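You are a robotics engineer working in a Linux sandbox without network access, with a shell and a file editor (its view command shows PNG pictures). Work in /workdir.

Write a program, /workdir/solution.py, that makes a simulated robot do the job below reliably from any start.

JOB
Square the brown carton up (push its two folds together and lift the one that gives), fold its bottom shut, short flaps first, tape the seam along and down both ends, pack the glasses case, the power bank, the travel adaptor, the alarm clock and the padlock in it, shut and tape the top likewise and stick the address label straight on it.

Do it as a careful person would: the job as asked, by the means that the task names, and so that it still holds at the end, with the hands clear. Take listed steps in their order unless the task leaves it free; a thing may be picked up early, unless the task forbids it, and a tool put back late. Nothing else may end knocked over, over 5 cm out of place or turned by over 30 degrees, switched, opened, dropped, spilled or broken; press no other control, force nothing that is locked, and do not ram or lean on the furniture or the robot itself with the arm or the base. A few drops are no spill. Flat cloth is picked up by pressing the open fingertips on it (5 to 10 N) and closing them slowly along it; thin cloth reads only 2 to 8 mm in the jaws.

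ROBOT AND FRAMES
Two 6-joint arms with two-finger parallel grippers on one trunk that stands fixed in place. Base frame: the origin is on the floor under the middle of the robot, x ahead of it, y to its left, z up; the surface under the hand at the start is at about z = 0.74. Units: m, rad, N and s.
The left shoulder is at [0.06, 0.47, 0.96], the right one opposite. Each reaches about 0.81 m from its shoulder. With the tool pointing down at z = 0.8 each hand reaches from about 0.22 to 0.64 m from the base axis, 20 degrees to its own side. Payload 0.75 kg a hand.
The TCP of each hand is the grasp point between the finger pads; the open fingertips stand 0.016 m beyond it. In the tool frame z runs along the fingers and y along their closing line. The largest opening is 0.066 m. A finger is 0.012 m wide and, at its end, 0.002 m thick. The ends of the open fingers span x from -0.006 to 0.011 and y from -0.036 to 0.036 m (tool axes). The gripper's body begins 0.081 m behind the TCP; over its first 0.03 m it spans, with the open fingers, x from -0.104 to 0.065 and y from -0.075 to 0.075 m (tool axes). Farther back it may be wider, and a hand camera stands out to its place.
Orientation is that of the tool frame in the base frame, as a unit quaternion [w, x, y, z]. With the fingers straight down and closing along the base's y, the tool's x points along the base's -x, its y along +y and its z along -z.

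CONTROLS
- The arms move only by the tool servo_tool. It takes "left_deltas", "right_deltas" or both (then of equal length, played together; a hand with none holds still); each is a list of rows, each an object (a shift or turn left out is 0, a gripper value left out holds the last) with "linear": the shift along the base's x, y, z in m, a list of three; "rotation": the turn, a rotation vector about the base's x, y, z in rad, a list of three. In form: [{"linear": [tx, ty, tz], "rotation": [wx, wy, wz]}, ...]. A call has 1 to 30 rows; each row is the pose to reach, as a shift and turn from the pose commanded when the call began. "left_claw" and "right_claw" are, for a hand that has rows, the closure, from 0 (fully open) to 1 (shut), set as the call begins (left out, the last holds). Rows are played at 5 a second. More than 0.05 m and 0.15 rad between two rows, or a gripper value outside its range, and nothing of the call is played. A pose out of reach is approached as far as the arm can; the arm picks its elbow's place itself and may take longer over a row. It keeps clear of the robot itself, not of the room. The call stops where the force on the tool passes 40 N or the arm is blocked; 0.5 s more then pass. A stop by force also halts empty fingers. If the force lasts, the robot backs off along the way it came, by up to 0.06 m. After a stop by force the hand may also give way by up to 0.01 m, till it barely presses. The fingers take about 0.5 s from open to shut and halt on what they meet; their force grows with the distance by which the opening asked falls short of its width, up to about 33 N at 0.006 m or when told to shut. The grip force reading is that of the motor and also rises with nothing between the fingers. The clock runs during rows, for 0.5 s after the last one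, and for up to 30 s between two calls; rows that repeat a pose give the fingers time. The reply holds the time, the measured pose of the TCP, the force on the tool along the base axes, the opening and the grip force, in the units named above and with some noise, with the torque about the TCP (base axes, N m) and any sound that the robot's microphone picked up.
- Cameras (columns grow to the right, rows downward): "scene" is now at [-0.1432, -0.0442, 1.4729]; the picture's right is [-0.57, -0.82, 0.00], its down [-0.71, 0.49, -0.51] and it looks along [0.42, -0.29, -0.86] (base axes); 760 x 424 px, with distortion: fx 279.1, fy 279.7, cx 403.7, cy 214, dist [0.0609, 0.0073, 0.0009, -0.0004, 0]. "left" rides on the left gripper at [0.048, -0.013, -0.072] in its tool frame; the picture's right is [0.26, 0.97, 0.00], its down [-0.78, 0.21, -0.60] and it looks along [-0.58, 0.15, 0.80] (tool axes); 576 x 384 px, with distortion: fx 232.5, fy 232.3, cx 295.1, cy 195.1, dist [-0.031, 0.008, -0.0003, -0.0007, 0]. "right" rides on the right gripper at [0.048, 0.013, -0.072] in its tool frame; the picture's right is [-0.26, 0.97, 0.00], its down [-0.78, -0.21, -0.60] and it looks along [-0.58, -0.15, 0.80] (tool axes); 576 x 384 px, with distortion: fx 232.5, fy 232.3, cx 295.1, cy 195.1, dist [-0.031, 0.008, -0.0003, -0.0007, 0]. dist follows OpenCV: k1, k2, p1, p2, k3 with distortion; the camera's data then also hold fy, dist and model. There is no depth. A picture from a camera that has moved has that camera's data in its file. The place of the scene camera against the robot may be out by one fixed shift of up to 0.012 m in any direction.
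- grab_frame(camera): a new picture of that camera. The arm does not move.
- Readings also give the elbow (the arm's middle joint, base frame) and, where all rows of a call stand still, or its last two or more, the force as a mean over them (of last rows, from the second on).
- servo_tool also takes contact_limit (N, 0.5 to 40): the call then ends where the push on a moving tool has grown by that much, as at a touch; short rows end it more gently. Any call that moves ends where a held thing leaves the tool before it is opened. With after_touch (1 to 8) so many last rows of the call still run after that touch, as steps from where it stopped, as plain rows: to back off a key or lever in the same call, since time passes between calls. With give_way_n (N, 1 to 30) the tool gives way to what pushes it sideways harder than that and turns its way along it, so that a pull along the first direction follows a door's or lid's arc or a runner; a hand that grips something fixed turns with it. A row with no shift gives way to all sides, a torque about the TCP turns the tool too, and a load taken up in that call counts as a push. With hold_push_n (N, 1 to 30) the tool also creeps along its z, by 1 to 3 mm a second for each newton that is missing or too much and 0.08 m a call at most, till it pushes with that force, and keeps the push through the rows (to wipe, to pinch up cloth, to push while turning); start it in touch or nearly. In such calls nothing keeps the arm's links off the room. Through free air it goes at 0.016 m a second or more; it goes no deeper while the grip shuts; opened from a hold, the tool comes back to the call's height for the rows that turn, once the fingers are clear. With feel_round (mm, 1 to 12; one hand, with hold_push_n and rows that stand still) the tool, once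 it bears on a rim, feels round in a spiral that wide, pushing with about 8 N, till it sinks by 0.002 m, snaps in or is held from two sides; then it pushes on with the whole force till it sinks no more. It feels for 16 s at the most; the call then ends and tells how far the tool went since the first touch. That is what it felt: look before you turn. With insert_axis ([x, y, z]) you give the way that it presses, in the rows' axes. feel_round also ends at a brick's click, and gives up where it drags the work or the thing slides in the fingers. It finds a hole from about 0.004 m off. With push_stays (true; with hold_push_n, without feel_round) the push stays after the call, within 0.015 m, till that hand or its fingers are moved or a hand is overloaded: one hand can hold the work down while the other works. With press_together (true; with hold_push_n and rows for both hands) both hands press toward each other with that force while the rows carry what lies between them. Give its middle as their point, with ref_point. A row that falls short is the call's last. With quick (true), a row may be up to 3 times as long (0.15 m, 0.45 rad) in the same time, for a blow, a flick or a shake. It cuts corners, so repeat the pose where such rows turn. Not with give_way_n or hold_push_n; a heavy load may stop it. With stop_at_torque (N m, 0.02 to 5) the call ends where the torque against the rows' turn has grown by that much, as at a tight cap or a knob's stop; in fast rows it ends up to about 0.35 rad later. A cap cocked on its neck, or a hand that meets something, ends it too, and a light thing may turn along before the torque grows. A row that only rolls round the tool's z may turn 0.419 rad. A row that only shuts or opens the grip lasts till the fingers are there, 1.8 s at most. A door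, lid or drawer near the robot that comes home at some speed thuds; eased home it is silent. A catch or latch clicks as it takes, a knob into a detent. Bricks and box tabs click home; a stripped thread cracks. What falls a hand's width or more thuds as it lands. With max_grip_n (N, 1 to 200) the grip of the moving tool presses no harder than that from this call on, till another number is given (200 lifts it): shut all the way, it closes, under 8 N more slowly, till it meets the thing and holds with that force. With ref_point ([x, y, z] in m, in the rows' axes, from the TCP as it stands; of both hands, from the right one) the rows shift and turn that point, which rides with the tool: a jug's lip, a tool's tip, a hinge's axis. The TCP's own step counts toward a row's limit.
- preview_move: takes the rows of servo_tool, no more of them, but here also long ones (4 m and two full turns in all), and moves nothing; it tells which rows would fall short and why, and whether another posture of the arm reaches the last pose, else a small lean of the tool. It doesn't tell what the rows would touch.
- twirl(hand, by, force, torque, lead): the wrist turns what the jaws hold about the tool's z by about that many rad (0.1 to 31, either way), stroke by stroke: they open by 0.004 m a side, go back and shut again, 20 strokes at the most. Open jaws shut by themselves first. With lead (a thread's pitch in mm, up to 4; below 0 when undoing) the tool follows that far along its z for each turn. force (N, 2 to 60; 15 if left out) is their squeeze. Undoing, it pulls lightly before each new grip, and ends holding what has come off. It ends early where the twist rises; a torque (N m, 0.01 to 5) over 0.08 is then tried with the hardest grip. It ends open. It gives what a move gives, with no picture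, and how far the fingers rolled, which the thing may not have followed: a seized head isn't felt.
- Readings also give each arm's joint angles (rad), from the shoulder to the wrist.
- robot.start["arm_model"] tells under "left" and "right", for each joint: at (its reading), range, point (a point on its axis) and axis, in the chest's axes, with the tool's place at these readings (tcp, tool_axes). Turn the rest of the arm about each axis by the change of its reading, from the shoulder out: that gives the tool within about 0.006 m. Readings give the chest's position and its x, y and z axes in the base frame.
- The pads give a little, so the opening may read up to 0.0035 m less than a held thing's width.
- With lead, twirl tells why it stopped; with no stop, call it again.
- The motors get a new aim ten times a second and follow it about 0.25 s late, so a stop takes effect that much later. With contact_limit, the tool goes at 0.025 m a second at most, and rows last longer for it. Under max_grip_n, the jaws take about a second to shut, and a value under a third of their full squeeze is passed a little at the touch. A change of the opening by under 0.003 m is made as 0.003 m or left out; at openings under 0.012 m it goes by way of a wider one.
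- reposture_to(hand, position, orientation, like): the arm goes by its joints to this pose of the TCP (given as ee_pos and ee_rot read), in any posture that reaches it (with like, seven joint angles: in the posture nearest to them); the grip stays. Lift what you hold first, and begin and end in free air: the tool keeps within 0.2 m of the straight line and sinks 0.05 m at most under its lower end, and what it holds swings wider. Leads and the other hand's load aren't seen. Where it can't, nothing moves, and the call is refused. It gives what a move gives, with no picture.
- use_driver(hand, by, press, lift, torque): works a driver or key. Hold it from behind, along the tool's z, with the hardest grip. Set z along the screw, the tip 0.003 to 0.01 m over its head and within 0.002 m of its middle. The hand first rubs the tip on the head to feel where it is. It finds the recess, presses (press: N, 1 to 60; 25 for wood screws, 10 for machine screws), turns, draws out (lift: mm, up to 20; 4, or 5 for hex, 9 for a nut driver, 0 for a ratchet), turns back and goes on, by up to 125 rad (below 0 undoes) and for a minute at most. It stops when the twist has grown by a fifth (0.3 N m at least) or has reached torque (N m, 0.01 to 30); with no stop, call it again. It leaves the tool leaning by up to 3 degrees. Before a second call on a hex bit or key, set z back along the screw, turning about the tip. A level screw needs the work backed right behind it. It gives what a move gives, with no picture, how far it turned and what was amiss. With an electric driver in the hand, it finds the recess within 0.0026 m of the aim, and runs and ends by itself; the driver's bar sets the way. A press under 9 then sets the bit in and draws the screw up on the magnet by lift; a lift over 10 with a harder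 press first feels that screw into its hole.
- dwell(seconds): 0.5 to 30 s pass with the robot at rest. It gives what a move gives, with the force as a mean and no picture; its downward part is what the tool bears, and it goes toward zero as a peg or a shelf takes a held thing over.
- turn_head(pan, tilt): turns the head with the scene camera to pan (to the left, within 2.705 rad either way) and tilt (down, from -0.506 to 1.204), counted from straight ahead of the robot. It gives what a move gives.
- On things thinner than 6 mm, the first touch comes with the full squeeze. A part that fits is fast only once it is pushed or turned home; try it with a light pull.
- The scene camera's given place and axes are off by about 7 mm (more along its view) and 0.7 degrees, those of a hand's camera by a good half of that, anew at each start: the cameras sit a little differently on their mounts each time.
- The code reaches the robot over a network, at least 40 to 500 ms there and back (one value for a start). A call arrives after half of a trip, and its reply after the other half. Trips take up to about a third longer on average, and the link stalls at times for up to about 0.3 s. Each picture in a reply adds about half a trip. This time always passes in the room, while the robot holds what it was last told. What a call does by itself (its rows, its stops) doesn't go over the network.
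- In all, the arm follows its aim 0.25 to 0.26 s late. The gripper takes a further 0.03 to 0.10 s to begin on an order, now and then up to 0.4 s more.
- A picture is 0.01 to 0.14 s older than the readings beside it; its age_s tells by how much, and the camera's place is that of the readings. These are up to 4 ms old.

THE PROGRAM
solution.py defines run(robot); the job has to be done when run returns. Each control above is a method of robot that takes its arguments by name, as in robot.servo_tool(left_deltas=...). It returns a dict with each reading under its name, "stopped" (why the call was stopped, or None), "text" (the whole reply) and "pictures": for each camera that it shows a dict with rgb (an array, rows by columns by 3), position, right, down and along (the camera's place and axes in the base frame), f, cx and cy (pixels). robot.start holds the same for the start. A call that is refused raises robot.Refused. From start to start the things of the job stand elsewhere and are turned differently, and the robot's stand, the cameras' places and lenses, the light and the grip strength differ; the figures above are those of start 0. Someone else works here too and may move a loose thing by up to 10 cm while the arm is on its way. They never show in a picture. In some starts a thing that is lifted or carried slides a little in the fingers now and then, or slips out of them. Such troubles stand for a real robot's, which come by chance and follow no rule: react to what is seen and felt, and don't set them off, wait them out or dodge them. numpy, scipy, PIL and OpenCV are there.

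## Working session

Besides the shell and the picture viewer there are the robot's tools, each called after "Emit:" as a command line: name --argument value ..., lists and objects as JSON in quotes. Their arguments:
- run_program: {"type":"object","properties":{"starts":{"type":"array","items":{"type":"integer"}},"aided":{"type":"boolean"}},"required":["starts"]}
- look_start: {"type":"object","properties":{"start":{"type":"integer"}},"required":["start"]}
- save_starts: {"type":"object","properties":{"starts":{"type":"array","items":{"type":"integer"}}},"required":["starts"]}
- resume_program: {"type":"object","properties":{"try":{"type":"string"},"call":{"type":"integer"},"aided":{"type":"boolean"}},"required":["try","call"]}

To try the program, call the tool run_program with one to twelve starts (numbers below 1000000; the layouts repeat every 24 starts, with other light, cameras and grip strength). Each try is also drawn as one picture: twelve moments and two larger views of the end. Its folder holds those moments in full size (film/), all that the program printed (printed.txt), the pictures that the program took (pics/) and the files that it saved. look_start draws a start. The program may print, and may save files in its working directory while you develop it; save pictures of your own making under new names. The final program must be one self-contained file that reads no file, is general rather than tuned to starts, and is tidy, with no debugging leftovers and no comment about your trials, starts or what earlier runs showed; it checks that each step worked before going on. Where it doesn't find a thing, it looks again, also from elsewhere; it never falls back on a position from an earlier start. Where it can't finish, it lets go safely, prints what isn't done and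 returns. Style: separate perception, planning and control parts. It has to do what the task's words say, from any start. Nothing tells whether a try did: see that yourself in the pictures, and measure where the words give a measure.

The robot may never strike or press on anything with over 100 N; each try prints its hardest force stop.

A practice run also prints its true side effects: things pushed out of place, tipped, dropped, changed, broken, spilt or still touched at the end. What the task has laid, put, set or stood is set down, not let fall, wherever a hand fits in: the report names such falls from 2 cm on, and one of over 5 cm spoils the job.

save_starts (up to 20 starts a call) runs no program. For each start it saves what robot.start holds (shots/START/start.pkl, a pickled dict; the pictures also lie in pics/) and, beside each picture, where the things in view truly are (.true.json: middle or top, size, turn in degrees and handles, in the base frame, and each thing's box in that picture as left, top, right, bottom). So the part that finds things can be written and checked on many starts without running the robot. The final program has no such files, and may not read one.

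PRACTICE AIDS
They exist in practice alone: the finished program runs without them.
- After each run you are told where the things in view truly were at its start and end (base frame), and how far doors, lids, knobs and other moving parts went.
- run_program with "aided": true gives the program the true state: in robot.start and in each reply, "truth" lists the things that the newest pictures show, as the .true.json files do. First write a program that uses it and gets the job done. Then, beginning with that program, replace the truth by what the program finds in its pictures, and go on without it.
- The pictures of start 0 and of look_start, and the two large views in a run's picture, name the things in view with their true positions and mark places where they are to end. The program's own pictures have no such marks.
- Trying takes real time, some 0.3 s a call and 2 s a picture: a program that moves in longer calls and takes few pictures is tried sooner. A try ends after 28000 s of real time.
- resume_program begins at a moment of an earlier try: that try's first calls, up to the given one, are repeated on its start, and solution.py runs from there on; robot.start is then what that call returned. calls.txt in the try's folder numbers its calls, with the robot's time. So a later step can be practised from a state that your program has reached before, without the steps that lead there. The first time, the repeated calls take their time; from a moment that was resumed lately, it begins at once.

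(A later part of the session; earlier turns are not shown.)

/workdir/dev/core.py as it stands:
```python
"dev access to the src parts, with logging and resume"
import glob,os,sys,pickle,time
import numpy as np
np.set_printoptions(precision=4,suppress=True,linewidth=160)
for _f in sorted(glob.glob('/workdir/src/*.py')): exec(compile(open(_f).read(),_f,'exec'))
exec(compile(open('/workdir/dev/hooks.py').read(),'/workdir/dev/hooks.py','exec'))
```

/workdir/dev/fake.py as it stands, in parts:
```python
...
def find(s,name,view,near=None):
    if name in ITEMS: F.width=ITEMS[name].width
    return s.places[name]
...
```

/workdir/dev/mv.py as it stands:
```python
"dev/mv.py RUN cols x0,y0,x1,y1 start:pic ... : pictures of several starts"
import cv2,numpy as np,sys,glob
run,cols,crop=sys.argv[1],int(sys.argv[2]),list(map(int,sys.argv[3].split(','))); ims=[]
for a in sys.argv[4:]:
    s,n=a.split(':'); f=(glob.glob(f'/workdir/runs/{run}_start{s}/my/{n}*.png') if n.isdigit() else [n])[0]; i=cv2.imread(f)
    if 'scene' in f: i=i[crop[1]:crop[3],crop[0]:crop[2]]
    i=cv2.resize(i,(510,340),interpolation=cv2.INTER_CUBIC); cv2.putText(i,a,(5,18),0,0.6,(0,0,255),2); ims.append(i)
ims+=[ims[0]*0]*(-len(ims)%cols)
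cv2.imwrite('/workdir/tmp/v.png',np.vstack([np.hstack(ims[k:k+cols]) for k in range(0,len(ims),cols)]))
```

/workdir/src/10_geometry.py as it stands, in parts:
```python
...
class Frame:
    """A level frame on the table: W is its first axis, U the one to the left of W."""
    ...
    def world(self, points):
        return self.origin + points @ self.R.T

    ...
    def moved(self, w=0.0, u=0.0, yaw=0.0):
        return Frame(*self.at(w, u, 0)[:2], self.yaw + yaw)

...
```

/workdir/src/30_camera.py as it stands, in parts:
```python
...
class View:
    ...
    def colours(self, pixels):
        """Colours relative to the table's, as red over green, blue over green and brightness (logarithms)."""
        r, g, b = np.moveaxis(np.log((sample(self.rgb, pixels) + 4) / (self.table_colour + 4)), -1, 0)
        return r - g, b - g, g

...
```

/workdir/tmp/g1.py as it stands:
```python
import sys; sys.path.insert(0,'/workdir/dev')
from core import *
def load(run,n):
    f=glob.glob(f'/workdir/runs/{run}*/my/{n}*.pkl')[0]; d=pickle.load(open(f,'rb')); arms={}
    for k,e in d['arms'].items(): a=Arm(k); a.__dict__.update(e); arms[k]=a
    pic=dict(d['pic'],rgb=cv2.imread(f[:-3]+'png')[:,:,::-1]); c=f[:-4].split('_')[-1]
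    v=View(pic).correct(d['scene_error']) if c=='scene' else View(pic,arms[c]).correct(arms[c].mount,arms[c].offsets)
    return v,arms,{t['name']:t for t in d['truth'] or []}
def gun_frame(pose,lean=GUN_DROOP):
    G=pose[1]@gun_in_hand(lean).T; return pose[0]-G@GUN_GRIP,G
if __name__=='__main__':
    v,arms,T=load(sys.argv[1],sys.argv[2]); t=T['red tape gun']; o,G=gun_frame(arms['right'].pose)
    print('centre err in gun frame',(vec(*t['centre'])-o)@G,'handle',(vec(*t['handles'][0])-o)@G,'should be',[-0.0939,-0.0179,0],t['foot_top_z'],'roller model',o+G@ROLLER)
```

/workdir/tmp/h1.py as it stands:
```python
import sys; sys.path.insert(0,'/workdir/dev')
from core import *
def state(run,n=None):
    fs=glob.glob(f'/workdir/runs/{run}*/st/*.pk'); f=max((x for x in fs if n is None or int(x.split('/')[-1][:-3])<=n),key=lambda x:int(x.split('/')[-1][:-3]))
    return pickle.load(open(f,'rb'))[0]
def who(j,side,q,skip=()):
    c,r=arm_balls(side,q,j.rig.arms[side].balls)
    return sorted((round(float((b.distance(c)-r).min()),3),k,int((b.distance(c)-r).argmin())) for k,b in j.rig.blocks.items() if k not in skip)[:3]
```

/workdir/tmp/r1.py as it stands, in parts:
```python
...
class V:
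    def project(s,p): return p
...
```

```bash
cd /workdir; cat src/42_motions.py
```

```text
# ======================================================================== planning: the hands' poses
#
# These poses are given in the carton's frame: x (W) points away from the robot, y (U) to the left along the seam.
# `end` is +1 for the left short side and -1 for the right; `side` is +1 for the far long side and -1 for the near.

END_OF = {'left': 1, 'right': -1}

# the tube's shear, the push that brings its folds together, and the push down on the fold that rises
SQUARING = ((2, 18, 0), (8, 18, 0), (14, 15, 1), (25, 10, 1.5), (45, 6, 2), (60, 6, 4), (75, 6, 7), (90, 4, 4),
            (105, 5, 6), (116, 3, 7))
# the carton's turn about U and the height of its middle, to stand it up and to turn it over
STANDING_UP = ((0, 0.86), (25, 0.905), (50, 0.925), (75, 0.912), (90, 0.897), (90, 0.883))
TURNING_OVER = ((0, 0.897), (20, 0.928), (45, 0.938), (70, 0.932), (100, 0.905), (130, 0.888), (155, 0.865),
                (180, 0.83), (180, 0.805), (180, 0.785))
# The roller's u and height over the top, the gun's tilt, and its push along U and up: at the places where the tape is
# pressed on, one after the other, and on the ways through the air that lead to the first place of each face.
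TAPE_PLACES = np.array([(-0.1405, -0.03, 50, 5, 0), (-0.1405, -0.005, 47, 5, 0.5)]
                       + [(u, 0.012, np.interp(u, (-0.115, -0.09, 0.02, 0.06, 0.115), (3, -6, -12, -18, -34)), 1.2, -4.5)
                          for u in np.clip(np.linspace(-0.118, 0.118, 12), -0.115, 0.115)]
                       + [(0.1405, -0.006, -63, -6.5, 0), (0.1405, -0.025, -63, -6.5, 0)])
TAPE_LEADS = {0: ((-0.16, 0.035, 35, 0, 0), (-0.16, -0.03, 50, 0, 0), (-0.146, -0.03, 50, 0, 0)),
              2: ((-0.145, 0, 40, 0, 1), (-0.141, 0.021, 25, 0, 0), (-0.116, 0.021, 6, 0.5, 0)),
              14: ((0.124, 0.02, -45, 0, 0), (0.148, 0.017, -58, 0, 0), (0.148, -0.006, -63, 0, 0))}
# each item's lane (far or near) and u in the carton, the end that the hand's camera faces, and the hand's tilt
PLACES = {'glasses case': (-1, -0.043, -1, 0), 'power bank': (1, -0.068, -1, 8), 'travel adaptor': (1, 0.012, 1, 0),
          'alarm clock': (-1, 0.066, 1, 9), 'padlock': (1, 0.066, 1, 9)}
# the fingertips' place along the label, their height and their pitch as they lay it down, far end first
LAYING = ((-0.03, 0.125, 18), (-0.025, 0.08, 18), (-0.032, 0.055, 24), (-0.041, 0.03, 32), (-0.053, 0.006, 42))
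LABEL_SPOT = Frame(-0.047, 0.012, -90)         # on the near flap, along the seam
GUN_GRIP = vec(-0.037, -0.017, -0.007)         # where the TCP lies in the gun's frame
GUN_LEAN, GUN_DROOP = 44, 50                   # the hand's lean toward the handle as it takes the gun, and once it hangs


def on_flat_carton(side, u, frame):
    """An open hand pressed on the flat carton; the farther off that lies, the more it leans toward its shoulder."""
    point = vec(-0.015, u, 0.751)
    reach = frame.world(point) - SHOULDER[side]
    return tip_at(point, tool(heading(reach) - frame.yaw, np.interp(norm(reach[:2]), (0.3, 0.45, 0.7), (85, 70, 42))))


def at_low_fold(back=0.0):
    """The left fingertips on the table against the flat carton's left fold."""
    return tip_at(vec(-0.015, 0.1255 + back, TABLE_Z + 0.002), tool(-68, 51, -90))


LEFT_ASIDE = shifted(at_low_fold(0.08), 0.02 * Z)


def at_rising_fold(shear, back=0.0):
    """The right fingers overhanging the fold that rises."""
    point = vec(-0.015, -0.1215 - 0.1965 * cos(shear) - back, 0.737 + 0.1965 * sin(shear))
    return tip_at(point, tool(90, np.interp(shear, (20, 70, 90, 130), (85, 120, 112, 95))), vec(-0.006, 0, 0.016))


def raising_fold(shear):
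    """Past square the left hand's rail holds the wall back, so that the tube's foot slides to the right."""
    return at_rising_fold(shear, 0.12 * np.tan(rad(max(shear - 88, 0))))


def beside_lying(shear, end, gap=0.0):
    """An open hand on a short wall of the lying tube; the right one comes from above unless its wall overhangs."""
    pose = beside_standing(0.885, end, gap) if shear > 85 else standing_up(0, 0.84, end, gap)
    return shifted(pose, -0.125 / np.tan(rad(shear)) * Y)


def standing_up(angle, z, end, gap=0.0):
    """An open hand on a short wall of the tube, which has been turned up by an angle."""
    T = turn(Y, angle)
    return tip_at(z * Z + T @ vec(0, end * (HALF_U + gap), 0.025), T @ tool(-90 * end, 0, 90 * (end > 0)))


def turning_over(angle, z, end, gap=0.0):
    """An open hand on a short wall; it comes from above before the turn and after it."""
    pitch = np.interp(angle, (0, 45, 120, 180), (-22, 0, 0, 25))
    return tip_at(vec(0, end * (HALF_U + BOARD / 2 + gap), z), turn(Y, 180 - angle) @ tool(-90 * end, pitch))


def beside_standing(top, end, gap=0.0):
    """An open hand on a short wall of the standing carton. The pads grip only with their end or their +x edge."""
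    depth, R = (0.02, tool(-90, 0)) if end > 0 else (0.025, turn(Y, -15) @ tool(90, 46, 180))
    return tip_at(vec(0, end * (HALF_U + BOARD / 2 + gap), top - depth), R)


def flap_axes(outward, angle):
    """The directions along a flap that is folded in by an angle, and out of its outer face."""
    return cos(angle) * Z - sin(angle) * outward, cos(angle) * outward + sin(angle) * Z


def on_short_flap(end, angle, top, gap=0.0):
    along, out = flap_axes(end * Y, angle)
    point = vec(0, end * HALF_U, top - 1.5 * BOARD) + 0.06 * along + (0.005 + gap) * out
    return tip_at(point, tool(-90 * end, np.interp(angle, (100, 125), (29 if end > 0 else 42, 53))))


def fork(top, height, u=0.0):
    """The open right hand over the gap between the short flaps, with a fingertip for each."""
    return tip_at(vec(-0.005, u, top - BOARD + height), tool(0, 76))


def on_long_flap(side, angle, top, radius, u, gap):
    along, out = flap_axes(side * X, angle)
    return vec(side * HALF_W, u, top - BOARD / 2) + radius * along + gap * out


def pinching(side, angle, top, u=0.103):
    """The left hand's hold on a long flap's left corner."""
    return tip_at(on_long_flap(side, angle, top, 0.08, u, 0), turn(Y, -side * angle) @ tool(-90, 12))


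def pressing_near_flap(angle, top, gap=0.0):
    return tip_at(on_long_flap(-1, angle, top, 0.06, -0.02, 0.005 + gap), tool(0, 60))


def straddling(angle, top, gap=0.0):
    """The open left hand's far finger on the far flap; at 90 degrees it has a finger on each side of the seam."""
    point = on_long_flap(1, angle, top, np.interp(angle, (40, 90), (0.075, 0.066)), 0.052, 0.005 + gap)
    return tip_at(point - 0.0335 * X, tool(-90, 20))


def anchoring(top, gap=0.0):
    """The left hand on the far left corner, out of the gun's way."""
    return tip_at(vec(0.088, 0.112, top + 0.002 + gap), tool(-116, 18))


def holding_way(top, angle=37):
    """All that the left hand does while the seam is taped, from beside the far flap at this angle on."""
    return [shifted(straddling(angle, top, 0.025), 0.06 * Y + 0.02 * Z), straddling(angle, top, 0.025), straddling(angle, top),
            straddling(90, top), anchoring(top, 0.02), anchoring(top)]


def grasping(yaw, pitch, lean, offset, back=0.0):
    """A hold on an item, in the item's frame; the jaws close across its length if yaw is 0 or 180."""
    R = turn(Z, yaw) @ turn(X, lean) @ tool(0, pitch)
    point, _ = tip_at((TABLE_Z + 0.003 + 0.02 * abs(sin(lean))) * Z, R, vec(0.0037, 0, 0.016 * sin(pitch)))
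    return point * (0, 0, 1) - (0.0037 * R[:, 0]) * (1, 1, 0) + offset * X + back * unit(Z - R[:, 2]), R


def on_item(name, head, pitch, gap=0.0):
    """The shut fingers on the middle of an item's top."""
    return tip_at((TABLE_Z + ITEMS[name].height + 0.001 + gap) * Z, tool(head, pitch))


def stowing(name):
    """The right hand's way from over the open carton down to an item's place; it leans to keep off the flaps."""
    lane, u, end, tilt = PLACES[name]
    R = turn(Y, -15 * lane) @ turn(X, tilt * end) @ tool(-90 * end, 90)
    entry = vec(0.024 * lane, end * (0.02 + 0.09 * sin(tilt)), FLOOR)
    point = vec(0.046 * lane, u, FLOOR + 0.028 + ITEMS[name].length / 4 * sin(tilt)) - 0.0037 * R[:, 0]
    return [(entry + 0.245 * Z, R), (entry + 0.08 * Z, R), (point + 0.045 * Z, R), (point, R)]


def gun_in_hand(lean):
    """The hand's axes in the gun's frame."""
    return tool(0, 90 - lean, 180)


def at_gun(lean=GUN_LEAN, back=0.0):
    """The hold on the gun that lies on the table, in its frame."""
    R = gun_in_hand(lean)
    return GUN_GRIP + GUN_Z * Z + back * unit(1.5 * Z - R[:, 2]), R


def taping(u, height, tilt, top, lean=GUN_DROOP):
    """The pose that puts the gun's roller over the seam's line."""
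    ahead = sin(tilt) * Y - cos(tilt) * Z
    gun = np.column_stack([ahead, np.cross(-X, ahead), -X])
    return vec(0, u, top + height) + gun @ (GUN_GRIP - ROLLER), gun @ gun_in_hand(lean)


def taping_way(top):
    return [taping(*step[:3], top) for number, place in enumerate(TAPE_PLACES) for step in (*TAPE_LEADS.get(number, ()), place)]


def tape_lead(number):
    """The steps that bring the roller from high over the seam to a place where a strip begins."""
    u, _, tilt, _, _ = TAPE_PLACES[number]
    face = max(first for first in TAPE_LEADS if first <= number)
    over = np.clip(u, -0.11, 0.11), 0.05, np.clip(tilt, -30, 15), 0, 0
    return [over, *([(u, 0.021, tilt, 0, 0)] if face == 2 else TAPE_LEADS[face])]


def tape_cut(number):
    """The steps that tip the blade into the tape and draw the gun away, after the last place of a strip."""
    u, height, tilt, _, _ = TAPE_PLACES[number]
    out, tilt = (0.175 * np.sign(u) if height < 0 else u), np.clip(tilt, -30, 35)
    return [(out, height + 0.02 * (height > 0), tilt, 0, 0), (out, 0.06, tilt, 0, 0), (np.clip(u, -0.1, 0), 0.1, 0, 0, 0)]


def on_label(skew, w, z, pitch, back=0.0):
    """The left hand's pinch on the label's near end, in the label's frame, with the fingers askew by an angle."""
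    R = turn(Y, pitch) @ tool(skew, 0, -90)
    return tip_at(vec(w + 0.006 * sin(skew), -0.04 * sin(skew), z) - back * turn(Z, skew) @ X, R)


def peeling(skew):
    """The way to the label's end that stands over the feeder, and up with it."""
    return [on_label(skew, -0.047, LABEL_Z + z, 18, back) for z, back in ((0.03, 0.045), (0.003, 0.035), (0, 0), (0.13, 0))]


def laying(skew):
    return LABEL_SPOT.poses(on_label(skew, w, LOW_TOP + z, pitch) for w, z, pitch in LAYING)


def leaving_label(skew):
    return [shifted(laying(skew)[-1], vec(0, back, up)) for back, up in ((0.03, 0), (0.045, 0.003), (0.07, 0.03))]


def dabbing(point, gap=0.0):
    """The shut right fingers on a point of the shut top."""
    return tip_at(vec(*point[:2], LOW_TOP + 0.002 + gap), tool(15, 62))


def label_balls(skew):
    """A ball that fills the label as it hangs from the pinch, in the tool frame."""
    p, R = on_label(skew, 0, 0, 18)
    return np.r_[(vec(0.04, 0, -0.045) - p) @ R, 0.055][None]


def gun_balls():
    """Balls that fill the held gun, in the tool frame."""
    balls = np.array([(0.04, 0.011, 0, 0.053), (0.105, -0.03, 0, 0.028), (0.135, -0.04, 0, 0.02), (-0.02, -0.017, 0, 0.022),
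                      (-0.06, -0.017, 0, 0.02), (-0.1, -0.017, 0, 0.02), (-0.135, -0.017, 0, 0.02)])
    return np.c_[(balls[:, :3] - GUN_GRIP) @ gun_in_hand(GUN_DROOP), balls[:, 3]]
```

```bash
cd /workdir; ls runs/115_start3/my | awk -F_ '$1>470 && $1<510' | grep png | tr '\n' ' '; echo; ls runs/115_start4/my | awk -F_ '$1>55 && $1<100' | grep png| tr '\n' ' '; echo;  ls runs/115_start5/my | awk -F_ '$1>440 && $1<480' | grep png| tr '\n' ' '; echo; ls runs/115_start8/my | awk -F_ '$1>100 && $1<180' | grep png| tr '\n' ' '
```

```text
471_left.png 482_scene.png 483_scene.png 487_right.png 500_scene.png 501_scene.png 505_right.png 
065_scene.png 068_right.png 070_right.png 072_right.png 084_scene.png 087_right.png 099_scene.png 
441_scene.png 442_scene.png 445_right.png 447_right.png 458_scene.png 459_scene.png 462_right.png 474_scene.png 475_scene.png 478_right.png 
101_left.png 111_scene.png 114_right.png 126_scene.png 130_right.png 132_right.png 134_right.png 149_scene.png 152_left.png 154_left.png 168_scene.png 171_left.png 173_left.png 
```

```bash
cd /workdir; python3 dev/mv.py 115 3 200,100,620,380 3:487 4:072 4:087 5:447 5:462 8:173 8:134 8:154 8:168
```

```text
(no output)
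```

View /workdir/tmp/v.png

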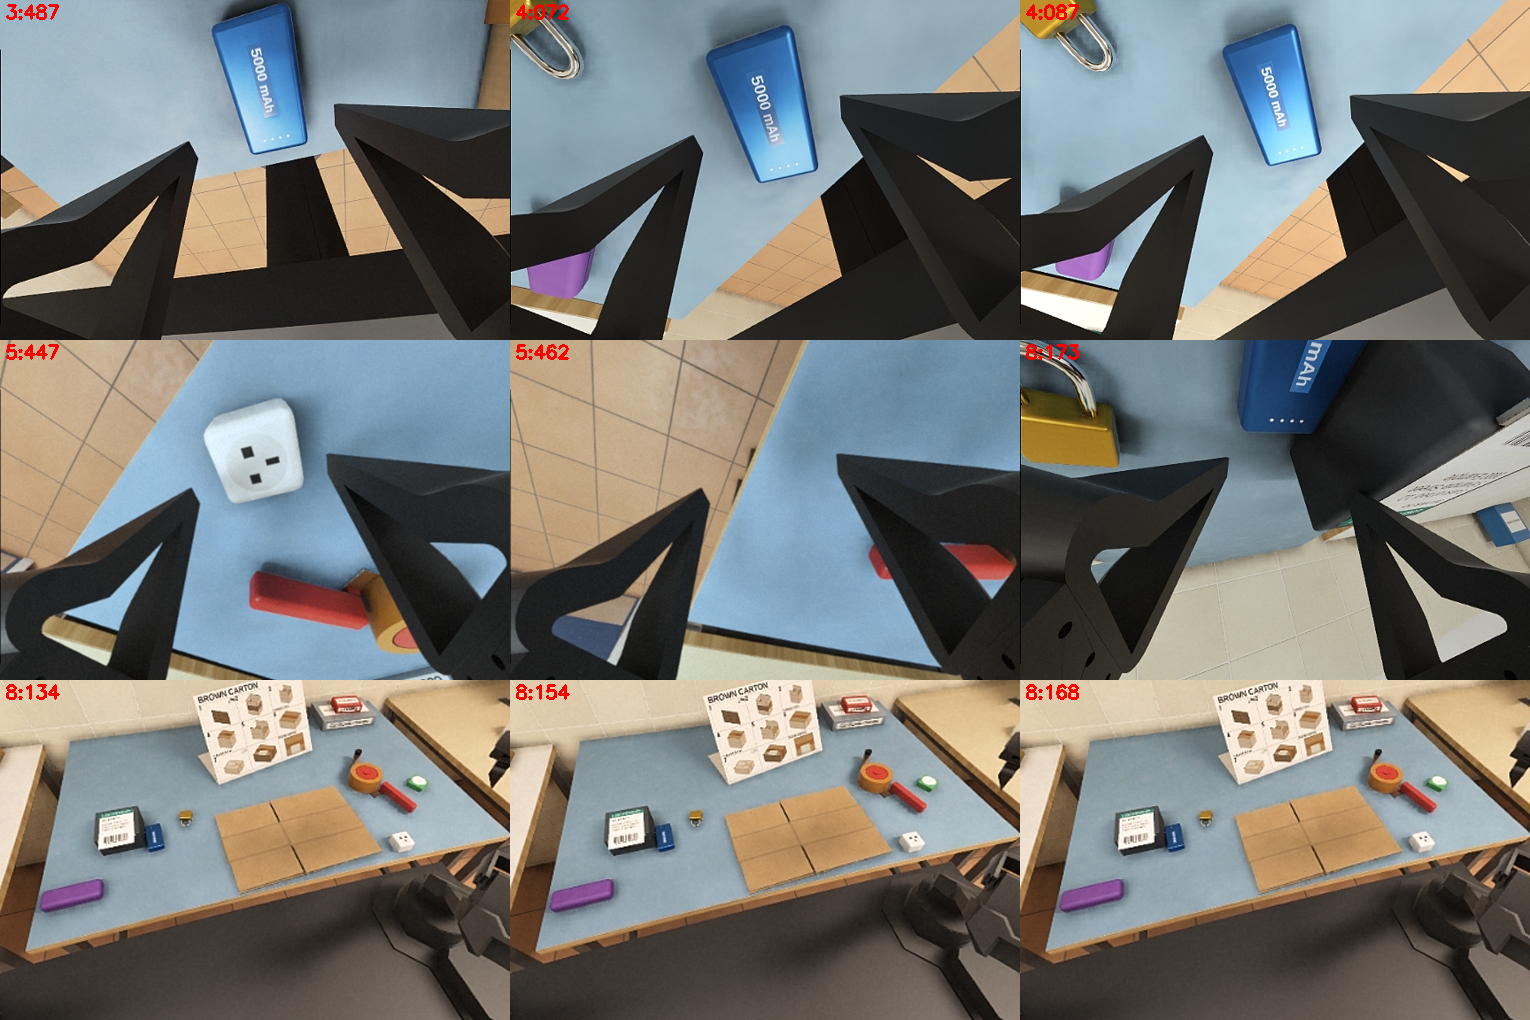

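```bash
cd /workdir; grep -vE "^   >>.*leant" runs/115_start5/log.txt | awk '/^\[44[0-9] /,/^\[462 /' | cut -c1-130 | head -30; echo; sed -n 1,170p runs/115_start8/log.txt | grep -E "^(MOVE|clear|WHERE|make|   >>)" | cut -c1-150; python3 dev/mv.py 115 3 200,100,720,420 5:442_ 5:458_ 5:445_ 8:111_ 8:114_ 8:126_ 8:134_ 8:149_ 8:154_ 2>&1 | tail -1
```

```text
[440 t=942] r p=[ 0.176 -0.617  1.09 ] e=[ 1 -2  1] re=[0 0 0] f=[ 4 -4  5] op=0.0659
FIT 441 (0.4332, -0.2853, 13.6) [89.9 -0.5  1.1  0.1  2.6] | T [0.53, -0.265, 0.79] yaw 13.0 tilt 90 rightT=1.2
[443 t=944] l p=[0.173 0.617 1.089] e=[-3  1  0] re=[0 0 0] f=[ 0 -1 -1] op=0.0659
[444 t=946] r p=[ 0.263 -0.741  0.83 ] e=[-1  1  1] re=[0 0 0] f=[-5  7  1] op=0.0659
[446 t=947] r p=[ 0.265 -0.745  0.81 ] e=[1 0 1] re=[0 0 0] f=[1 0 4] op=0.0659
[448 t=949] r p=[ 0.264 -0.745  0.759] e=[0 0 0] re=[0 0 0] f=[ 0 -1  5] op=0.0659
[449 t=951] r p=[ 0.264 -0.745  0.758] e=[ 0  0 -1] re=[0 0 0] f=[ 3 -4  5] op=0.0472
[450 t=952] r p=[ 0.263 -0.744  0.811] e=[ 0  0 -3] re=[0 0 0] f=[  0   2 -10] op=0.0472
[451 t=957] r p=[ 0.451 -0.259  0.99 ] e=[-1  1 -2] re=[0 0 0] f=[-10  -6  -4] op=0.0472
[452 t=960] r p=[ 0.475 -0.268  0.82 ] e=[-1 -2  0] re=[0 0 0] f=[-9 -5  2] op=0.0472
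[453 t=961] r p=[ 0.477 -0.267  0.776] e=[ 1 -1  1] re=[0 0 0] f=[1 1 4] op=0.0472
[454 t=963] r p=[ 0.477 -0.267  0.776] e=[ 1 -1  1] re=[0 0 0] f=[-1 -1  0] op=0.0632
[455 t=966] r p=[ 0.452 -0.262  0.99 ] e=[ 1 -2 -2] re=[0 0 0] f=[ 1  0 -6] op=0.0632
[456 t=967] l p=[0.173 0.617 1.089] e=[-3  1  0] re=[0 0 0] f=[-1  0  0] op=0.0659
[457 t=970] r p=[ 0.176 -0.618  1.091] e=[ 1 -3  2] re=[0 0 0] f=[ 3 -4  5] op=0.0659
FIT 458 (0.4347, -0.2841, 13.0) [89.8 -0.5  1.1  0.3  2.6] | T [0.531, -0.265, 0.79] yaw 13.0 tilt 90 rightT=1.2
[460 t=973] l p=[0.173 0.617 1.089] e=[-3  1  0] re=[0 0 0] f=[1 0 0] op=0.0659
[461 t=976] r p=[ 0.209 -0.784  0.829] e=[-1  1  0] re=[0 0 0] f=[-4  7  2] op=0.0659
pack_next: the travel adaptor is not under the hand
WHERE 462 Trouble attempt:19 pack_next:70 stow:42 take:126
[463 t=977] l p=[0.173 0.617 1.089] e=[-3  1  0] re=[0 0 0] f=[ 0  1 -1] op=0.0659
[463 t=977] r p=[ 0.209 -0.784  0.828] e=[-1  0 -1] re=[0 0 0] f=[-3  7  4] op=0.0659
[464 t=978] l p=[0.173 0.617 1.089] e=[-3  1  0] re=[0 0 0] f=[ 0 -1 -1] op=0.0659
[465 t=980] l p=[0.168 0.605 1.165] e=[ 1  0 -2] re=[0 0 0] f=[-3  0 -8] op=0.0659
[466 t=981] r p=[ 0.209 -0.785  0.828] e=[ 0  0 -1] re=[0 0 0] f=[-3  5  2] op=0.0659
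[467 t=983] r p=[ 0.21  -0.785  0.907] e=[ 0  0 -2] re=[0 0 0] f=[ 0  0 -6] op=0.0659
[468 t=984] l p=[0.176 0.615 1.092] e=[1 0 2] re=[0 0 0] f=[3 4 5] op=0.0659
[469 t=986] r p=[ 0.177 -0.617  1.089] e=[ 1 -2  0] re=[0 0 0] f=[ 1 -3  5] op=0.0659
[470 t=986] l p=[0.175 0.617 1.09 ] e=[0 1 1] re=[0 0 0] f=[4 2 6] op=0.0659
[471 t=987] r p=[ 0.177 -0.615  1.089] e=[ 1  1 -1] re=[0 0 0] f=[ 3 -3  4] op=0.0659

MOVE travel adaptor ('right', (90, 90, 0, 0), (0.3000, -0.6000, 90.0))
clear_next: the travel adaptor is not where it was
WHERE 53 Trouble attempt:19 clear_next:209 <genexpr>:209 put_aside:219 carry:169 take:131
MOVE travel adaptor ('right', (0, 90, 0, 0), (0.3000, -0.6000, 90.0))
MOVE alarm clock ('right', (0, 75, 0, 0), (0.5200, -0.8000, 30.0))
MOVE glasses case ('left', (180, 90, 0, -0.042), (0.3600, 0.3200, 90.0))
MOVE padlock ('right', (0, 45, 0, 0), (0.3000, -0.7000, 60.0))
clear_next: the padlock is not where it was
WHERE 114 Trouble attempt:19 clear_next:209 <genexpr>:209 put_aside:219 carry:169 take:131
MOVE padlock ('right', (0, 120, -22, 0), (0.3400, -0.7800, 150.0))
clear_next: the fingers missed the padlock
WHERE 136 Trouble attempt:19 clear_next:209 <genexpr>:209 put_aside:219 carry:169 take:139
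MOVE power bank ('left', (180, 60, 22, -0.0276), (0.4600, 0.0600, 150.0))
clear_next: the fingers missed the power bank
WHERE 156 Trouble attempt:19 clear_next:209 <genexpr>:209 put_aside:219 carry:169 take:139
MOVE power bank ('left', (180, 60, 22, -0.0276), (0.4600, 0.0600, 150.0))
clear_next: the power bank is not under the hand
WHERE 173 Trouble attempt:19 clear_next:209 <genexpr>:209 put_aside:219 carry:169 take:126
make_room: the power bank is not under the hand
WHERE 182 Trouble attempt:19 make_room:201 repeat:28 <genexpr>:28 attempt:19 clear_next:209 <genexpr>:209 put_aside:219 carry:169 take:126
```

```bash
cd /workdir; cat > dev/mv.py <<'E'
"dev/mv.py RUN cols x0,y0,x1,y1 start:pic ... : pictures of several starts"
import cv2,numpy as np,sys,glob
run,cols,crop=sys.argv[1],int(sys.argv[2]),list(map(int,sys.argv[3].split(','))); ims=[]
for a in sys.argv[4:]:
    s,n=a.split(':'); f=(glob.glob(f'/workdir/runs/{run}_start{s}/my/{int(n):03d}_*.png') if n.isdigit() else [n])[0]; i=cv2.imread(f)
    if 'scene' in f: i=i[crop[1]:crop[3],crop[0]:crop[2]]
    i=cv2.resize(i,(510,340),interpolation=cv2.INTER_CUBIC); cv2.putText(i,a,(5,18),0,0.6,(0,0,255),2); ims.append(i)
ims+=[ims[0]*0]*(-len(ims)%cols)
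cv2.imwrite('/workdir/tmp/v.png',np.vstack([np.hstack(ims[k:k+cols]) for k in range(0,len(ims),cols)]))
E
sed -i "s#my/{n}\*.pkl#my/{int(n):03d}_*.pkl#" tmp/g1.py
python3 dev/mv.py 115 3 200,100,680,420 5:442 5:459 8:111 8:114 8:126 8:130 8:134 8:149 8:154
```

```text
(no output)
```

View /workdir/tmp/v.png

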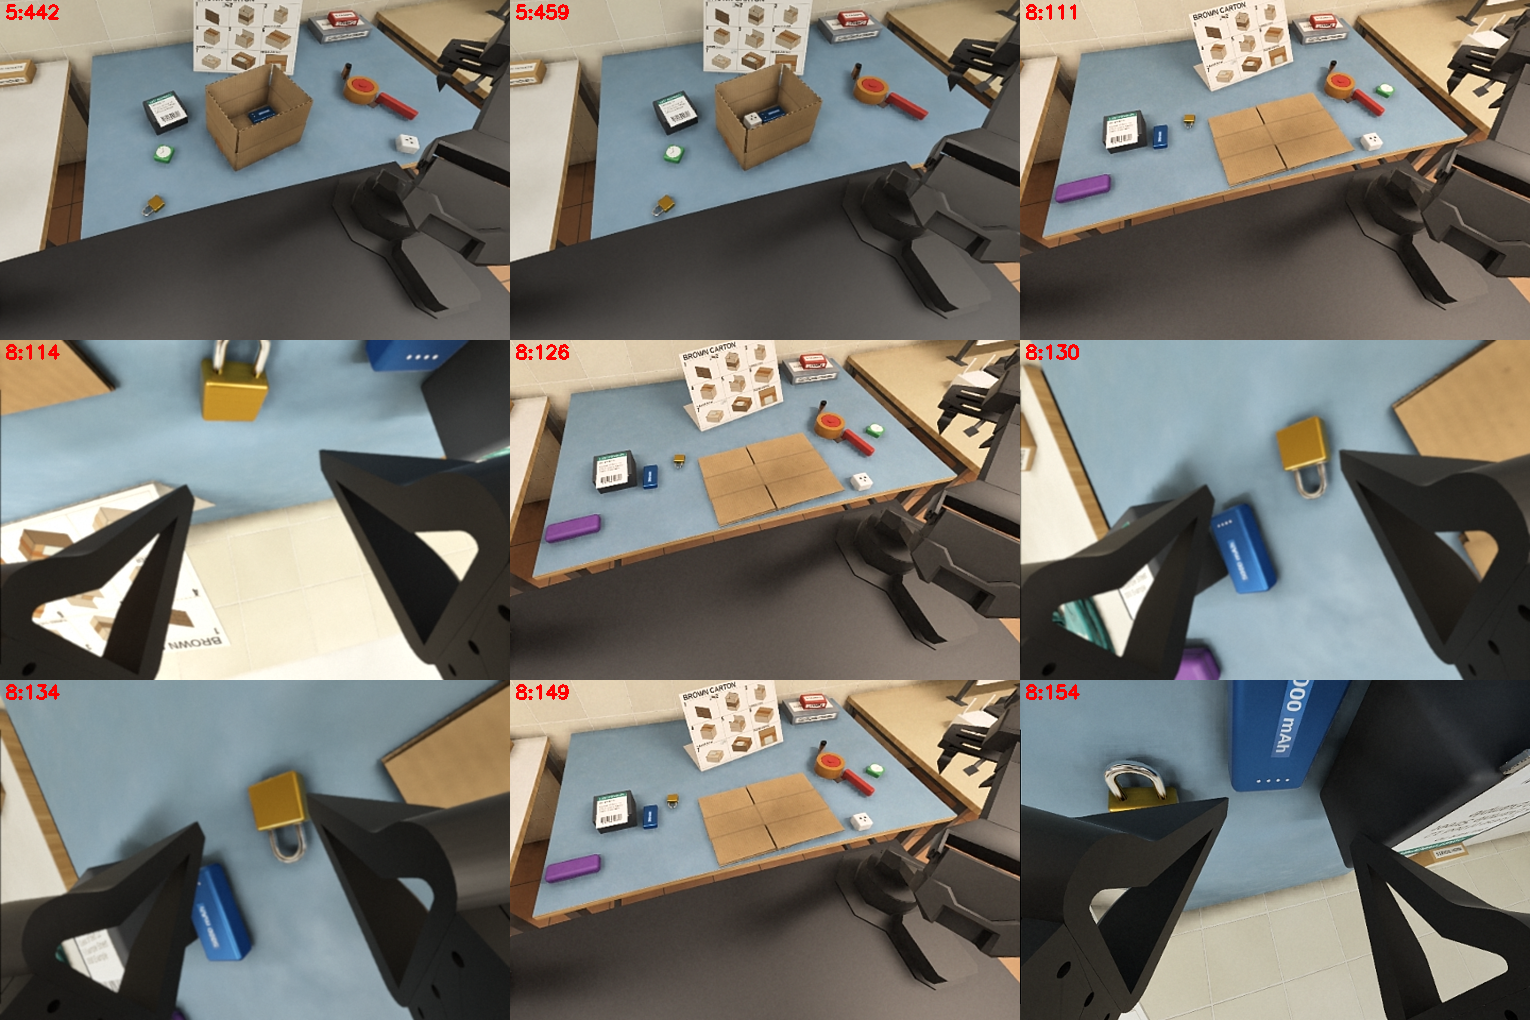

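```bash
cd /workdir; cat > tmp/k1.py <<'E'
import sys; sys.path.insert(0,'/workdir/tmp')
from g1 import *; from h1 import state
run=sys.argv[1]; name=sys.argv[2]
for n in map(int,sys.argv[3:]):
    v,arms,T=load(run,n); j=state(run,n); v.table_colour=j.bench.tints[v.side or 'scene']; p=j.bench.places.get(name); t=T.get(name)
    f=j.bench.find(name,v,p)
    print(n,v.side,'prior',p,'found',f and f.moved(w=0.0135*(name=='padlock')),'true',t and (t['centre'],t['yaw'],t.get('tilt')))
E
python3 tmp/k1.py 115_start8 padlock 111 114 126 130 132 134 149; python3 tmp/k1.py 115_start8 "power bank" 149 152 154 168 171 173;  python3 tmp/k1.py 115_start8 "travel adaptor" 47 51 53 2>&1 | tail -3; awk '/^\[133 /,/^\[137 /' runs/115_start8/log.txt | cut -c1-120;  awk '/^\[153 /,/^\[157 /' runs/115_start8/log.txt | cut -c1-120; awk '/^\[110 /,/^\[116 /' runs/115_start3/log.txt | cut -c1-120; awk '/^\[416 /,/^\[423 /' runs/115_start6/log.txt | cut -c1-120; cat src/46_moving_items.py
```

```text
111 None prior (0.5611, -0.0160, 373.9) found (0.5483, -0.0126, 175.0) true ([0.546, -0.014, 0.749], 75.0, 0)
114 right prior (0.5611, -0.0160, 373.9) found (0.5391, -0.0158, 165.9) true ([0.546, -0.014, 0.749], 75.0, 0)
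126 None prior (0.5522, -0.0191, 525.9) found (0.5493, -0.0160, 188.5) true ([0.546, -0.014, 0.749], 75.0, 0)
130 right prior (0.5522, -0.0191, 525.9) found (0.5472, -0.0104, 166.3) true ([0.546, -0.014, 0.749], 75.0, 0)
132 right prior (0.5603, -0.0136, 526.3) found (0.5460, -0.0161, 166.1) true ([0.546, -0.014, 0.749], 75.0, 0)
134 right prior (0.5591, -0.0194, 526.1) found (0.5458, -0.0163, 166.1) true ([0.546, -0.014, 0.749], 75.0, 0)
149 None prior (0.5589, -0.0195, 526.1) found (0.5794, 0.0050, 335.6) true ([0.554, 0.009, 0.749], 81.0, 0)
149 None prior (0.5050, 0.0956, 172.6) found (0.5046, 0.0959, 172.5) true ([0.502, 0.092, 0.751], -6.0, 0)
152 left prior (0.5050, 0.0956, 172.6) found (0.5030, 0.0970, 174.6) true ([0.502, 0.092, 0.751], -6.0, 0)
154 left prior (0.5030, 0.0970, 174.6) found (0.5038, 0.0969, 174.5) true ([0.502, 0.092, 0.751], -6.0, 0)
168 None prior (0.5038, 0.0969, 174.5) found (0.5051, 0.1133, 3.2) true ([0.503, 0.11, 0.751], 4.0, 0)
171 left prior (0.5038, 0.0969, 174.5) found (0.5226, 0.1160, 9.0) true ([0.503, 0.11, 0.751], 4.0, 0)
173 left prior (0.5226, 0.1160, 189.0) found None true ([0.503, 0.11, 0.751], 4.0, 0)
    f=glob.glob(f'/workdir/runs/{run}*/my/{int(n):03d}_*.pkl')[0]; d=pickle.load(open(f,'rb')); arms={}
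      ~~~~~~~~~~~~~~~~~~~~~~~~~~~~~~~~~~~~~~~~~~~~~~~~~~~~~~~~^^^
IndexError: list index out of range
[133 t=373] r p=[ 0.54  -0.023  0.805] e=[-1  0 -2] re=[0 0 0] f=[14 15 -6] op=0.054
[135 t=376] r p=[ 0.556 -0.017  0.763] e=[0 1 3] re=[0 0 0] f=[-12 -12   5] op=0.054
[136 t=378] r p=[ 0.56  -0.016  0.767] e=[4 2 7] re=[ 1 -1  0] f=[2 3 4] op=0.0
clear_next: the fingers missed the padlock
WHERE 136 Trouble attempt:19 clear_next:209 <genexpr>:209 put_aside:219 carry:169 take:139
[137 t=379] l p=[0.175 0.616 1.088] e=[-1  1 -1] re=[0 0 0] f=[0 0 0] op=0.066
[153 t=414] l p=[0.52  0.086 0.813] e=[0 0 2] re=[0 0 0] f=[-11  14   3] op=0.066
[155 t=417] l p=[0.533 0.09  0.771] e=[-1 -4  8] re=[0 0 0] f=[-17  16  10] op=0.0652
[156 t=419] l p=[0.536 0.081 0.78 ] e=[  2 -13  17] re=[-1 -2 -1] f=[ 0 -3 10] op=0.0
clear_next: the fingers missed the power bank
WHERE 156 Trouble attempt:19 clear_next:209 <genexpr>:209 put_aside:219 carry:169 take:139
[157 t=420] l p=[0.536 0.081 0.78 ] e=[  2 -13  17] re=[-1 -2 -1] f=[-1 -2 10] op=0.0
[110 t=277] l p=[ 0.427 -0.061  0.82 ] e=[-1 -2  2] re=[0 0 0] f=[-8  9  4] op=0.0634
[112 t=278] l p=[ 0.428 -0.062  0.803] e=[ 1 -2  4] re=[0 0 0] f=[-4  5  6] op=0.0634
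[114 t=280] l p=[ 0.447 -0.088  0.781] e=[ 8 -9 27] re=[-3 -1  2] f=[-5  6 14] op=0.0635
[115 t=282] l p=[ 0.454 -0.084  0.778] e=[15 -5 25] re=[-3 -2  1] f=[ 3  0 11] op=0.0
clear_next: the fingers missed the alarm clock
WHERE 115 Trouble attempt:19 clear_next:209 <genexpr>:209 put_aside:219 carry:169 take:139
[116 t=283] l p=[ 0.454 -0.084  0.778] e=[15 -5 25] re=[-3 -2  1] f=[ 2  1 10] op=0.0
[416 t=997] r p=[ 0.502 -0.118  1.02 ] e=[ 145 -136  191] re=[ 22   1 -52] f=[-12  -9  -4] op=0.0659
[417 t=1000] r p=[0.355 0.019 0.833] e=[-2  1  4] re=[1 0 0] f=[ -9 -15   1] op=0.0659
[419 t=1001] r p=[0.356 0.017 0.814] e=[-1  1  5] re=[0 0 0] f=[0 2 4] op=0.0659
[421 t=1004] r p=[0.356 0.012 0.762] e=[0 0 3] re=[0 0 0] f=[0 1 4] op=0.0659
[422 t=1006] r p=[0.356 0.012 0.759] e=[0 0 0] re=[0 0 0] f=[2 3 3] op=0.0
pack_next: the fingers missed the power bank
WHERE 422 Trouble attempt:19 pack_next:70 stow:42 take:139
[423 t=1006] l p=[0.175 0.615 1.089] e=[-1  0 -1] re=[0 0 0] f=[2 2 1] op=0.0634
# ======================================================================== planning: moving items about

SPOTS = np.array(list(product(np.arange(0.24, 0.63, 0.02), np.arange(-0.98, 0.46, 0.02), range(0, 360, 30))))
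Carry = namedtuple('Carry', 'merit side hold spot')


def holds(name, for_packing=False):
    """The ways to hold an item, as (yaw, pitch, lean, offset from its middle), the plainest first."""
    oblong = ITEMS[name].length > 1.5 * ITEMS[name].width
    yaws = (0, 180) if oblong or name == 'padlock' else (0, 90, 180, 270)
    if for_packing:
        return [(yaw, 90, 0, 0) for yaw in yaws if name != 'padlock' or yaw == 180]
    offsets = (0, 0.3 * ITEMS[name].length, -0.3 * ITEMS[name].length) if oblong else (0,)
    return sorted(product(yaws, (90, 75, 60, 45, 105, 120), (0, -12, 12, -22, 22), offsets), key=awkwardness)


def plain_holds(name):
    return [hold for hold in holds(name) if hold[1] in (90, 60) and not any(hold[2:])]


def awkwardness(hold):
    return abs(hold[1] - 90) / 200 + (hold[2] / 25) ** 2 + abs(hold[3]) * 10


def holding_stage(side, name, hold):
    block = item_block(name, BASE)
    body = slab(*np.c_[block.centre - block.half, block.centre + block.half][:2], TABLE_Z + 0.01, 0.05)
    return Stage([(side, [grasping(*hold, 0.07), grasping(*hold)])], body, body[:, :2])


def rate_holds(side, name, options, spots, table, blocks):
    """For each spot, the rating of the best of these holds."""
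    return np.max([holding_stage(side, name, hold).rate(spots, table, blocks, 0) for hold in options], 0)


def rate_hold_here(side, name, hold, frame, fixed, loose):
    """How well an item can be taken where it lies; the fingers may brush the loose things beside it."""
    p, R = stacked(frame.poses([grasping(*hold, 0.07), grasping(*hold, 0.03), grasping(*hold)]))
    room, path = best_postures(side, p, R)
    brush = clearance(side, path, hand_balls(ITEMS[name].width + 0.01), loose + fixed).min()
    return min(room / 0.15, clearance(side, path, hand_balls(), fixed).min() / 0.005, 1) + min(brush, 0.003) / 0.015 - 0.2


def ease_of_taking(name, frame, fixed, loose):
    """How easily either hand can take an item where it lies; below 0 it hardly can."""
    return max(rate_hold_here(side, name, hold, frame, fixed, loose) - awkwardness(hold) for side in SIDES for hold in holds(name))


def out_of_the_way(name, spots, swept):
    """Which spots keep an item clear of the balls that the work sweeps through."""
    item = ITEMS[name]
    low = swept[swept[:, 2] - swept[:, 3] < TABLE_Z + item.height + 0.015]
    body = holding_stage('left', name, holds(name)[0]).body
    points = np.c_[spots[:, :2], np.zeros(len(spots))][:, None] + body @ about(2, rad(spots[:, 2])).swapaxes(1, 2)
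    touched = [KDTree(low[low[:, 3] == radius, :2]).query(points[..., :2], distance_upper_bound=radius + 0.015)[0] < np.inf
               for radius in np.unique(low[:, 3])]
    return ~np.any(touched, (0, 2))


def plan_carry(name, frame, worth, table, fixed, loose):
    """The best way to bring an item to one of SPOTS, whose worth is given for each hand; None if there is none."""
    best = Carry(0, None, None, None)
    for side, values in worth.items():
        spots, values = SPOTS[values > 0], values[values > 0]
        here = [(rate_hold_here(side, name, hold, frame, fixed, loose), hold) for hold in holds(name)]
        here = sorted((entry for entry in here if entry[0] > -0.3), key=lambda entry: awkwardness(entry[1]) - entry[0])
        for rating, hold in here[:10] if len(spots) else ():
            there = holding_stage(side, name, hold).rate(spots, table, fixed + loose, 0.3)
            way = norm(spots[:, :2] - frame.numbers[:2], axis=1) + np.abs(wrap(spots[:, 2] - frame.yaw)) / 1000
            merit = np.where(there > 0.3, values + rating + np.minimum(there, 1) - awkwardness(hold) - way, 0)
            if merit.max() > best.merit:
                best = Carry(merit.max(), side, hold, Frame(*spots[merit.argmax()]))
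    return best if best.side else None


def plan_move(name, frame, wanted, usable, table, fixed, loose, by_stages):
    """A carry to a usable spot that is wanted or, by stages, to one from which the other hand can go on; or None."""
    carry = plan_carry(name, frame, dict.fromkeys(SIDES, wanted * usable), table, fixed, loose)
    if carry or not by_stages:
        return carry
    worth = {side: 3.0 * usable * (rate_holds(other, name, plain_holds(name), SPOTS, table, fixed + loose) > 0.7)
             for side, other in (SIDES, SIDES[::-1])}
    return plan_carry(name, frame, worth, table, fixed, loose)


def plan_drag(name, frame, table, fixed, loose):
    """A hand, and its way to drag an item that cannot be grasped to where it can; or None."""
    best, body = (0, None), holding_stage('left', name, holds(name)[0]).body
    for distance, direction in product((0.05, 0.09), range(0, 360, 30)):
        shift = distance * turn(Z, direction) @ X
        points = frame.world(body) + np.linspace(0, 1, 6)[:, None, None] * shift
        gaps = np.min([block.distance(points).min(1) for block in fixed + loose], 0)
        if gaps.min() < min(gaps[0], 0.008) - 0.001 or Block(BASE, table[:2], table[2:4], (0, 2)).distance(points).max() > -0.01:
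            continue
        ease = ease_of_taking(name, Frame(*(frame.origin + shift)[:2], frame.yaw), fixed, loose)
        for side, pitch, swing in product(SIDES, (65, 50, 35), (0, -30, 30)):
            head = heading(frame.origin - SHOULDER[side]) + swing
            way = [shifted(on_item(name, head, pitch, gap), frame.origin + by) for gap, by in ((0.04, 0), (0, 0), (0, shift))]
            room, path = best_postures(side, *stacked(filled_in(way)))
            merit = min(room / 0.1, clearance(side, path, hand_balls(0), fixed + loose).min() / 0.005, ease)
            best = max(best, (merit, (side, way)), key=lambda entry: entry[0])
    return best[1]


# ======================================================================== planning: where to look from

JOINT_WEIGHTS = vec(1, 2, 2, 1, 1, 0.4)


def viewing_postures(view, target, facing, distances, blocks):
    """Postures in which the hand camera that took this view sees a point of a surface that faces this way."""
    p0, R0 = forward(view.side, view.reading)
    eye, ray = R0.T @ (view.told[0] - p0), R0.T @ view.told[1] @ unit(vec(0, -0.15, 1))
    limits = np.c_[(-180, 5, -180, distances[0]), (180, 100, 180, distances[1])]
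    head, pitch, roll, distance = np.random.default_rng(1).uniform(*limits.T, (6000, 4)).T
    R = about(2, rad(head)) @ about(1, rad(90 + pitch)) @ about(2, rad(roll))
    p = target - (R @ ray) * distance[:, None] - R @ eye
    keep = (p[:, 2] > 0.89) & (p[:, 2] < 1.1) & (p[:, 0] > 0.25) & (R @ ray @ facing < -0.55)
    q = inverse(view.side, p[keep], R[keep]).reshape(-1, 6)
    q = q[(slack(q[:, None]) > 0.2) & (clearance(view.side, q, hand_balls(), blocks) > 0.04)]
    if not len(q):
        raise Trouble(f'the {view.side} camera gets no good view')
    return q[np.argsort(norm((q - view.reading) * JOINT_WEIGHTS, axis=1))]


def calibration_postures(view, target, blocks, count=7):
    """A tour of postures, as different as may be, from which a hand camera sees a point on the table."""
    q = viewing_postures(view, target, Z, (0.2, 0.42), blocks)
    chosen = [0]
    while len(chosen) < count:
        chosen.append(norm((q[:, None] - q[chosen]) * JOINT_WEIGHTS, axis=-1).min(1).argmax())
    tour = [view.reading]
    while chosen:
        tour.append(q[chosen.pop(np.abs(q[chosen] - tour[-1]).sum(1).argmin())])
    return tour[1:]
```

```bash
cd /workdir; cat > tmp/k2.py <<'E'
import sys; sys.path.insert(0,'/workdir/tmp')
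from g1 import *; from h1 import state
for run,n in (('115_start3',487),('115_start4',72),('115_start4',87)):
    v,arms,T=load(run,n); j=state(run,n); v.table_colour=j.bench.tints[v.side or 'scene']; t=T['power bank']
    F=Frame(*t['centre'][:2],t['yaw']); 
    for u in (0.0,0.012):
        P=F.world(np.array([(w,u,0.762) for w in np.arange(-0.06,0.061,0.012)])); r,b,l=v.colours(v.project(P))
        print(run,n,' '.join(f'{a:.2f}/{c:.2f}/{d:.1f}' for a,c,d in zip(r,b,l)))
E
python3 tmp/k2.py; cat tmp/i1.py; python3 dev/mv.py 115 3 200,100,680,420 8:171 3:111 3:113
```

```text
115_start3 487 0.15/-0.08/-3.8 -0.58/0.42/-0.8 -0.46/0.34/-0.4 -0.01/0.06/-0.1 -0.10/0.15/-0.1 0.03/0.05/0.0 -0.31/0.12/0.1 -0.17/0.06/0.2 -0.24/0.17/-0.1 0.04/-0.02/0.1 0.25/-0.12/-1.9
115_start3 487 0.15/-0.08/-3.8 -0.53/0.42/-0.8 -0.54/0.37/-0.5 -0.51/0.34/-0.3 -0.50/0.28/-0.2 -0.47/0.23/-0.1 -0.42/0.19/-0.0 -0.33/0.12/0.1 -0.39/0.23/-0.2 0.04/-0.03/0.1 0.30/-0.04/-2.0
115_start4 72 -0.02/0.01/-0.2 -0.04/0.06/-0.6 -0.56/0.39/-0.5 0.01/0.06/0.1 0.01/0.08/-0.0 -0.06/0.16/-0.2 0.08/0.01/0.2 -0.13/0.05/0.2 -0.13/0.05/0.2 0.01/0.01/-0.0 0.03/-0.02/0.1
115_start4 72 0.15/-0.07/-3.8 -0.06/0.08/-0.7 -0.55/0.37/-0.4 -0.53/0.34/-0.3 -0.49/0.26/-0.1 -0.31/0.12/0.1 -0.17/0.07/0.2 -0.15/0.05/0.2 -0.16/0.06/0.2 0.02/-0.02/0.1 0.03/-0.02/0.1
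115_start4 87 -0.02/0.00/-0.1 -0.02/0.03/-0.6 -0.54/0.39/-0.4 -0.41/0.32/-0.3 -0.17/0.21/-0.1 -0.16/0.21/-0.0 -0.02/0.11/0.1 -0.19/0.01/0.3 -0.15/-0.01/0.3 0.01/0.01/0.1 0.03/-0.02/0.2
115_start4 87 0.15/-0.07/-3.8 -0.04/0.03/-0.5 -0.52/0.37/-0.3 -0.52/0.33/-0.1 -0.46/0.23/0.1 -0.36/0.12/0.2 -0.24/0.04/0.3 -0.17/0.00/0.3 -0.14/-0.01/0.3 0.02/-0.01/0.2 0.03/-0.02/0.2
"item finder over stored pictures"
import sys; sys.path.insert(0,'/workdir/tmp')
from g1 import *
from h1 import state
def cases(runs,cams,every=1):
    for run in runs:
        for d in sorted(glob.glob(f'/workdir/runs/{run}*')):
            r=os.path.basename(d)+'/'; last={}; k=0
            sts=sorted(int(os.path.basename(x)[:-3]) for x in glob.glob(d+'/st/*.pk'))
            for f in sorted(glob.glob(d+'/my/*.pkl')):
                n,c=os.path.basename(f)[:-4].split('_')
                if int(n)<44 or c[0] not in cams: continue
                dd=pickle.load(open(f,'rb')); 
                if not dd['scene_error'].any(): continue
                T={t['name']:t for t in dd['truth'] or []}
                key=(c,tuple(tuple(T[x]['centre']) for x in ITEMS if x in T))
                if c=='scene' and key in last: continue
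                last[key]=1
                j=pickle.load(open(f'{d}/st/{max(s for s in sts if s<int(n))}.pk','rb'))[0]
                arms={}
                for s,e in dd['arms'].items(): a=Arm(s); a.__dict__.update(e); arms[s]=a
                pic=dict(dd['pic'],rgb=cv2.imread(f[:-3]+'png')[:,:,::-1])
                v=View(pic).correct(dd['scene_error']) if c=='scene' else View(pic,arms[c]).correct(arms[c].mount,arms[c].offsets)
                v.table_colour=j.bench.tints[c]
                if c=='scene' and any(np.abs(a.posture-AWAY).max()>0.05 for a in arms.values()): continue
                yield f'{r[:3]}.{r[9:-1]}:{n}',v,arms,T,j
def err(name,f,t):
    if f is None: return None
    g=Frame(*t['centre'][:2],t['yaw']); d=g.local(f.moved(w=0.0135*(name=='padlock')).origin)[:2]*1000
    return d.round().astype(int),round(wrap(f.yaw-g.yaw,180 if name in('glasses case','power bank') else 90))
if __name__=='__main__':
    E={k:[] for k in ITEMS}
    for tag,v,arms,T,j in cases(sys.argv[1:],'s'):
        for name in ITEMS:
            t=T.get(name)
            if not t or t['centre'][2]>0.762 or j.rig.blocks['carton'].distance(vec(*t['centre']))<0: continue
            e=err(name,j.bench.find(name,v),t)
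            if e is None or norm(e[0])>12 or abs(e[1])>12: print(tag,name.split()[-1][:4],t['centre'][:2],e,end=' | ',flush=True)
            else: E[name].append((norm(e[0]),abs(e[1])))
    print()
    for k,e in E.items(): print(k,len(e),np.percentile(e,(0,50,95),axis=0).T.round(2).tolist())
```

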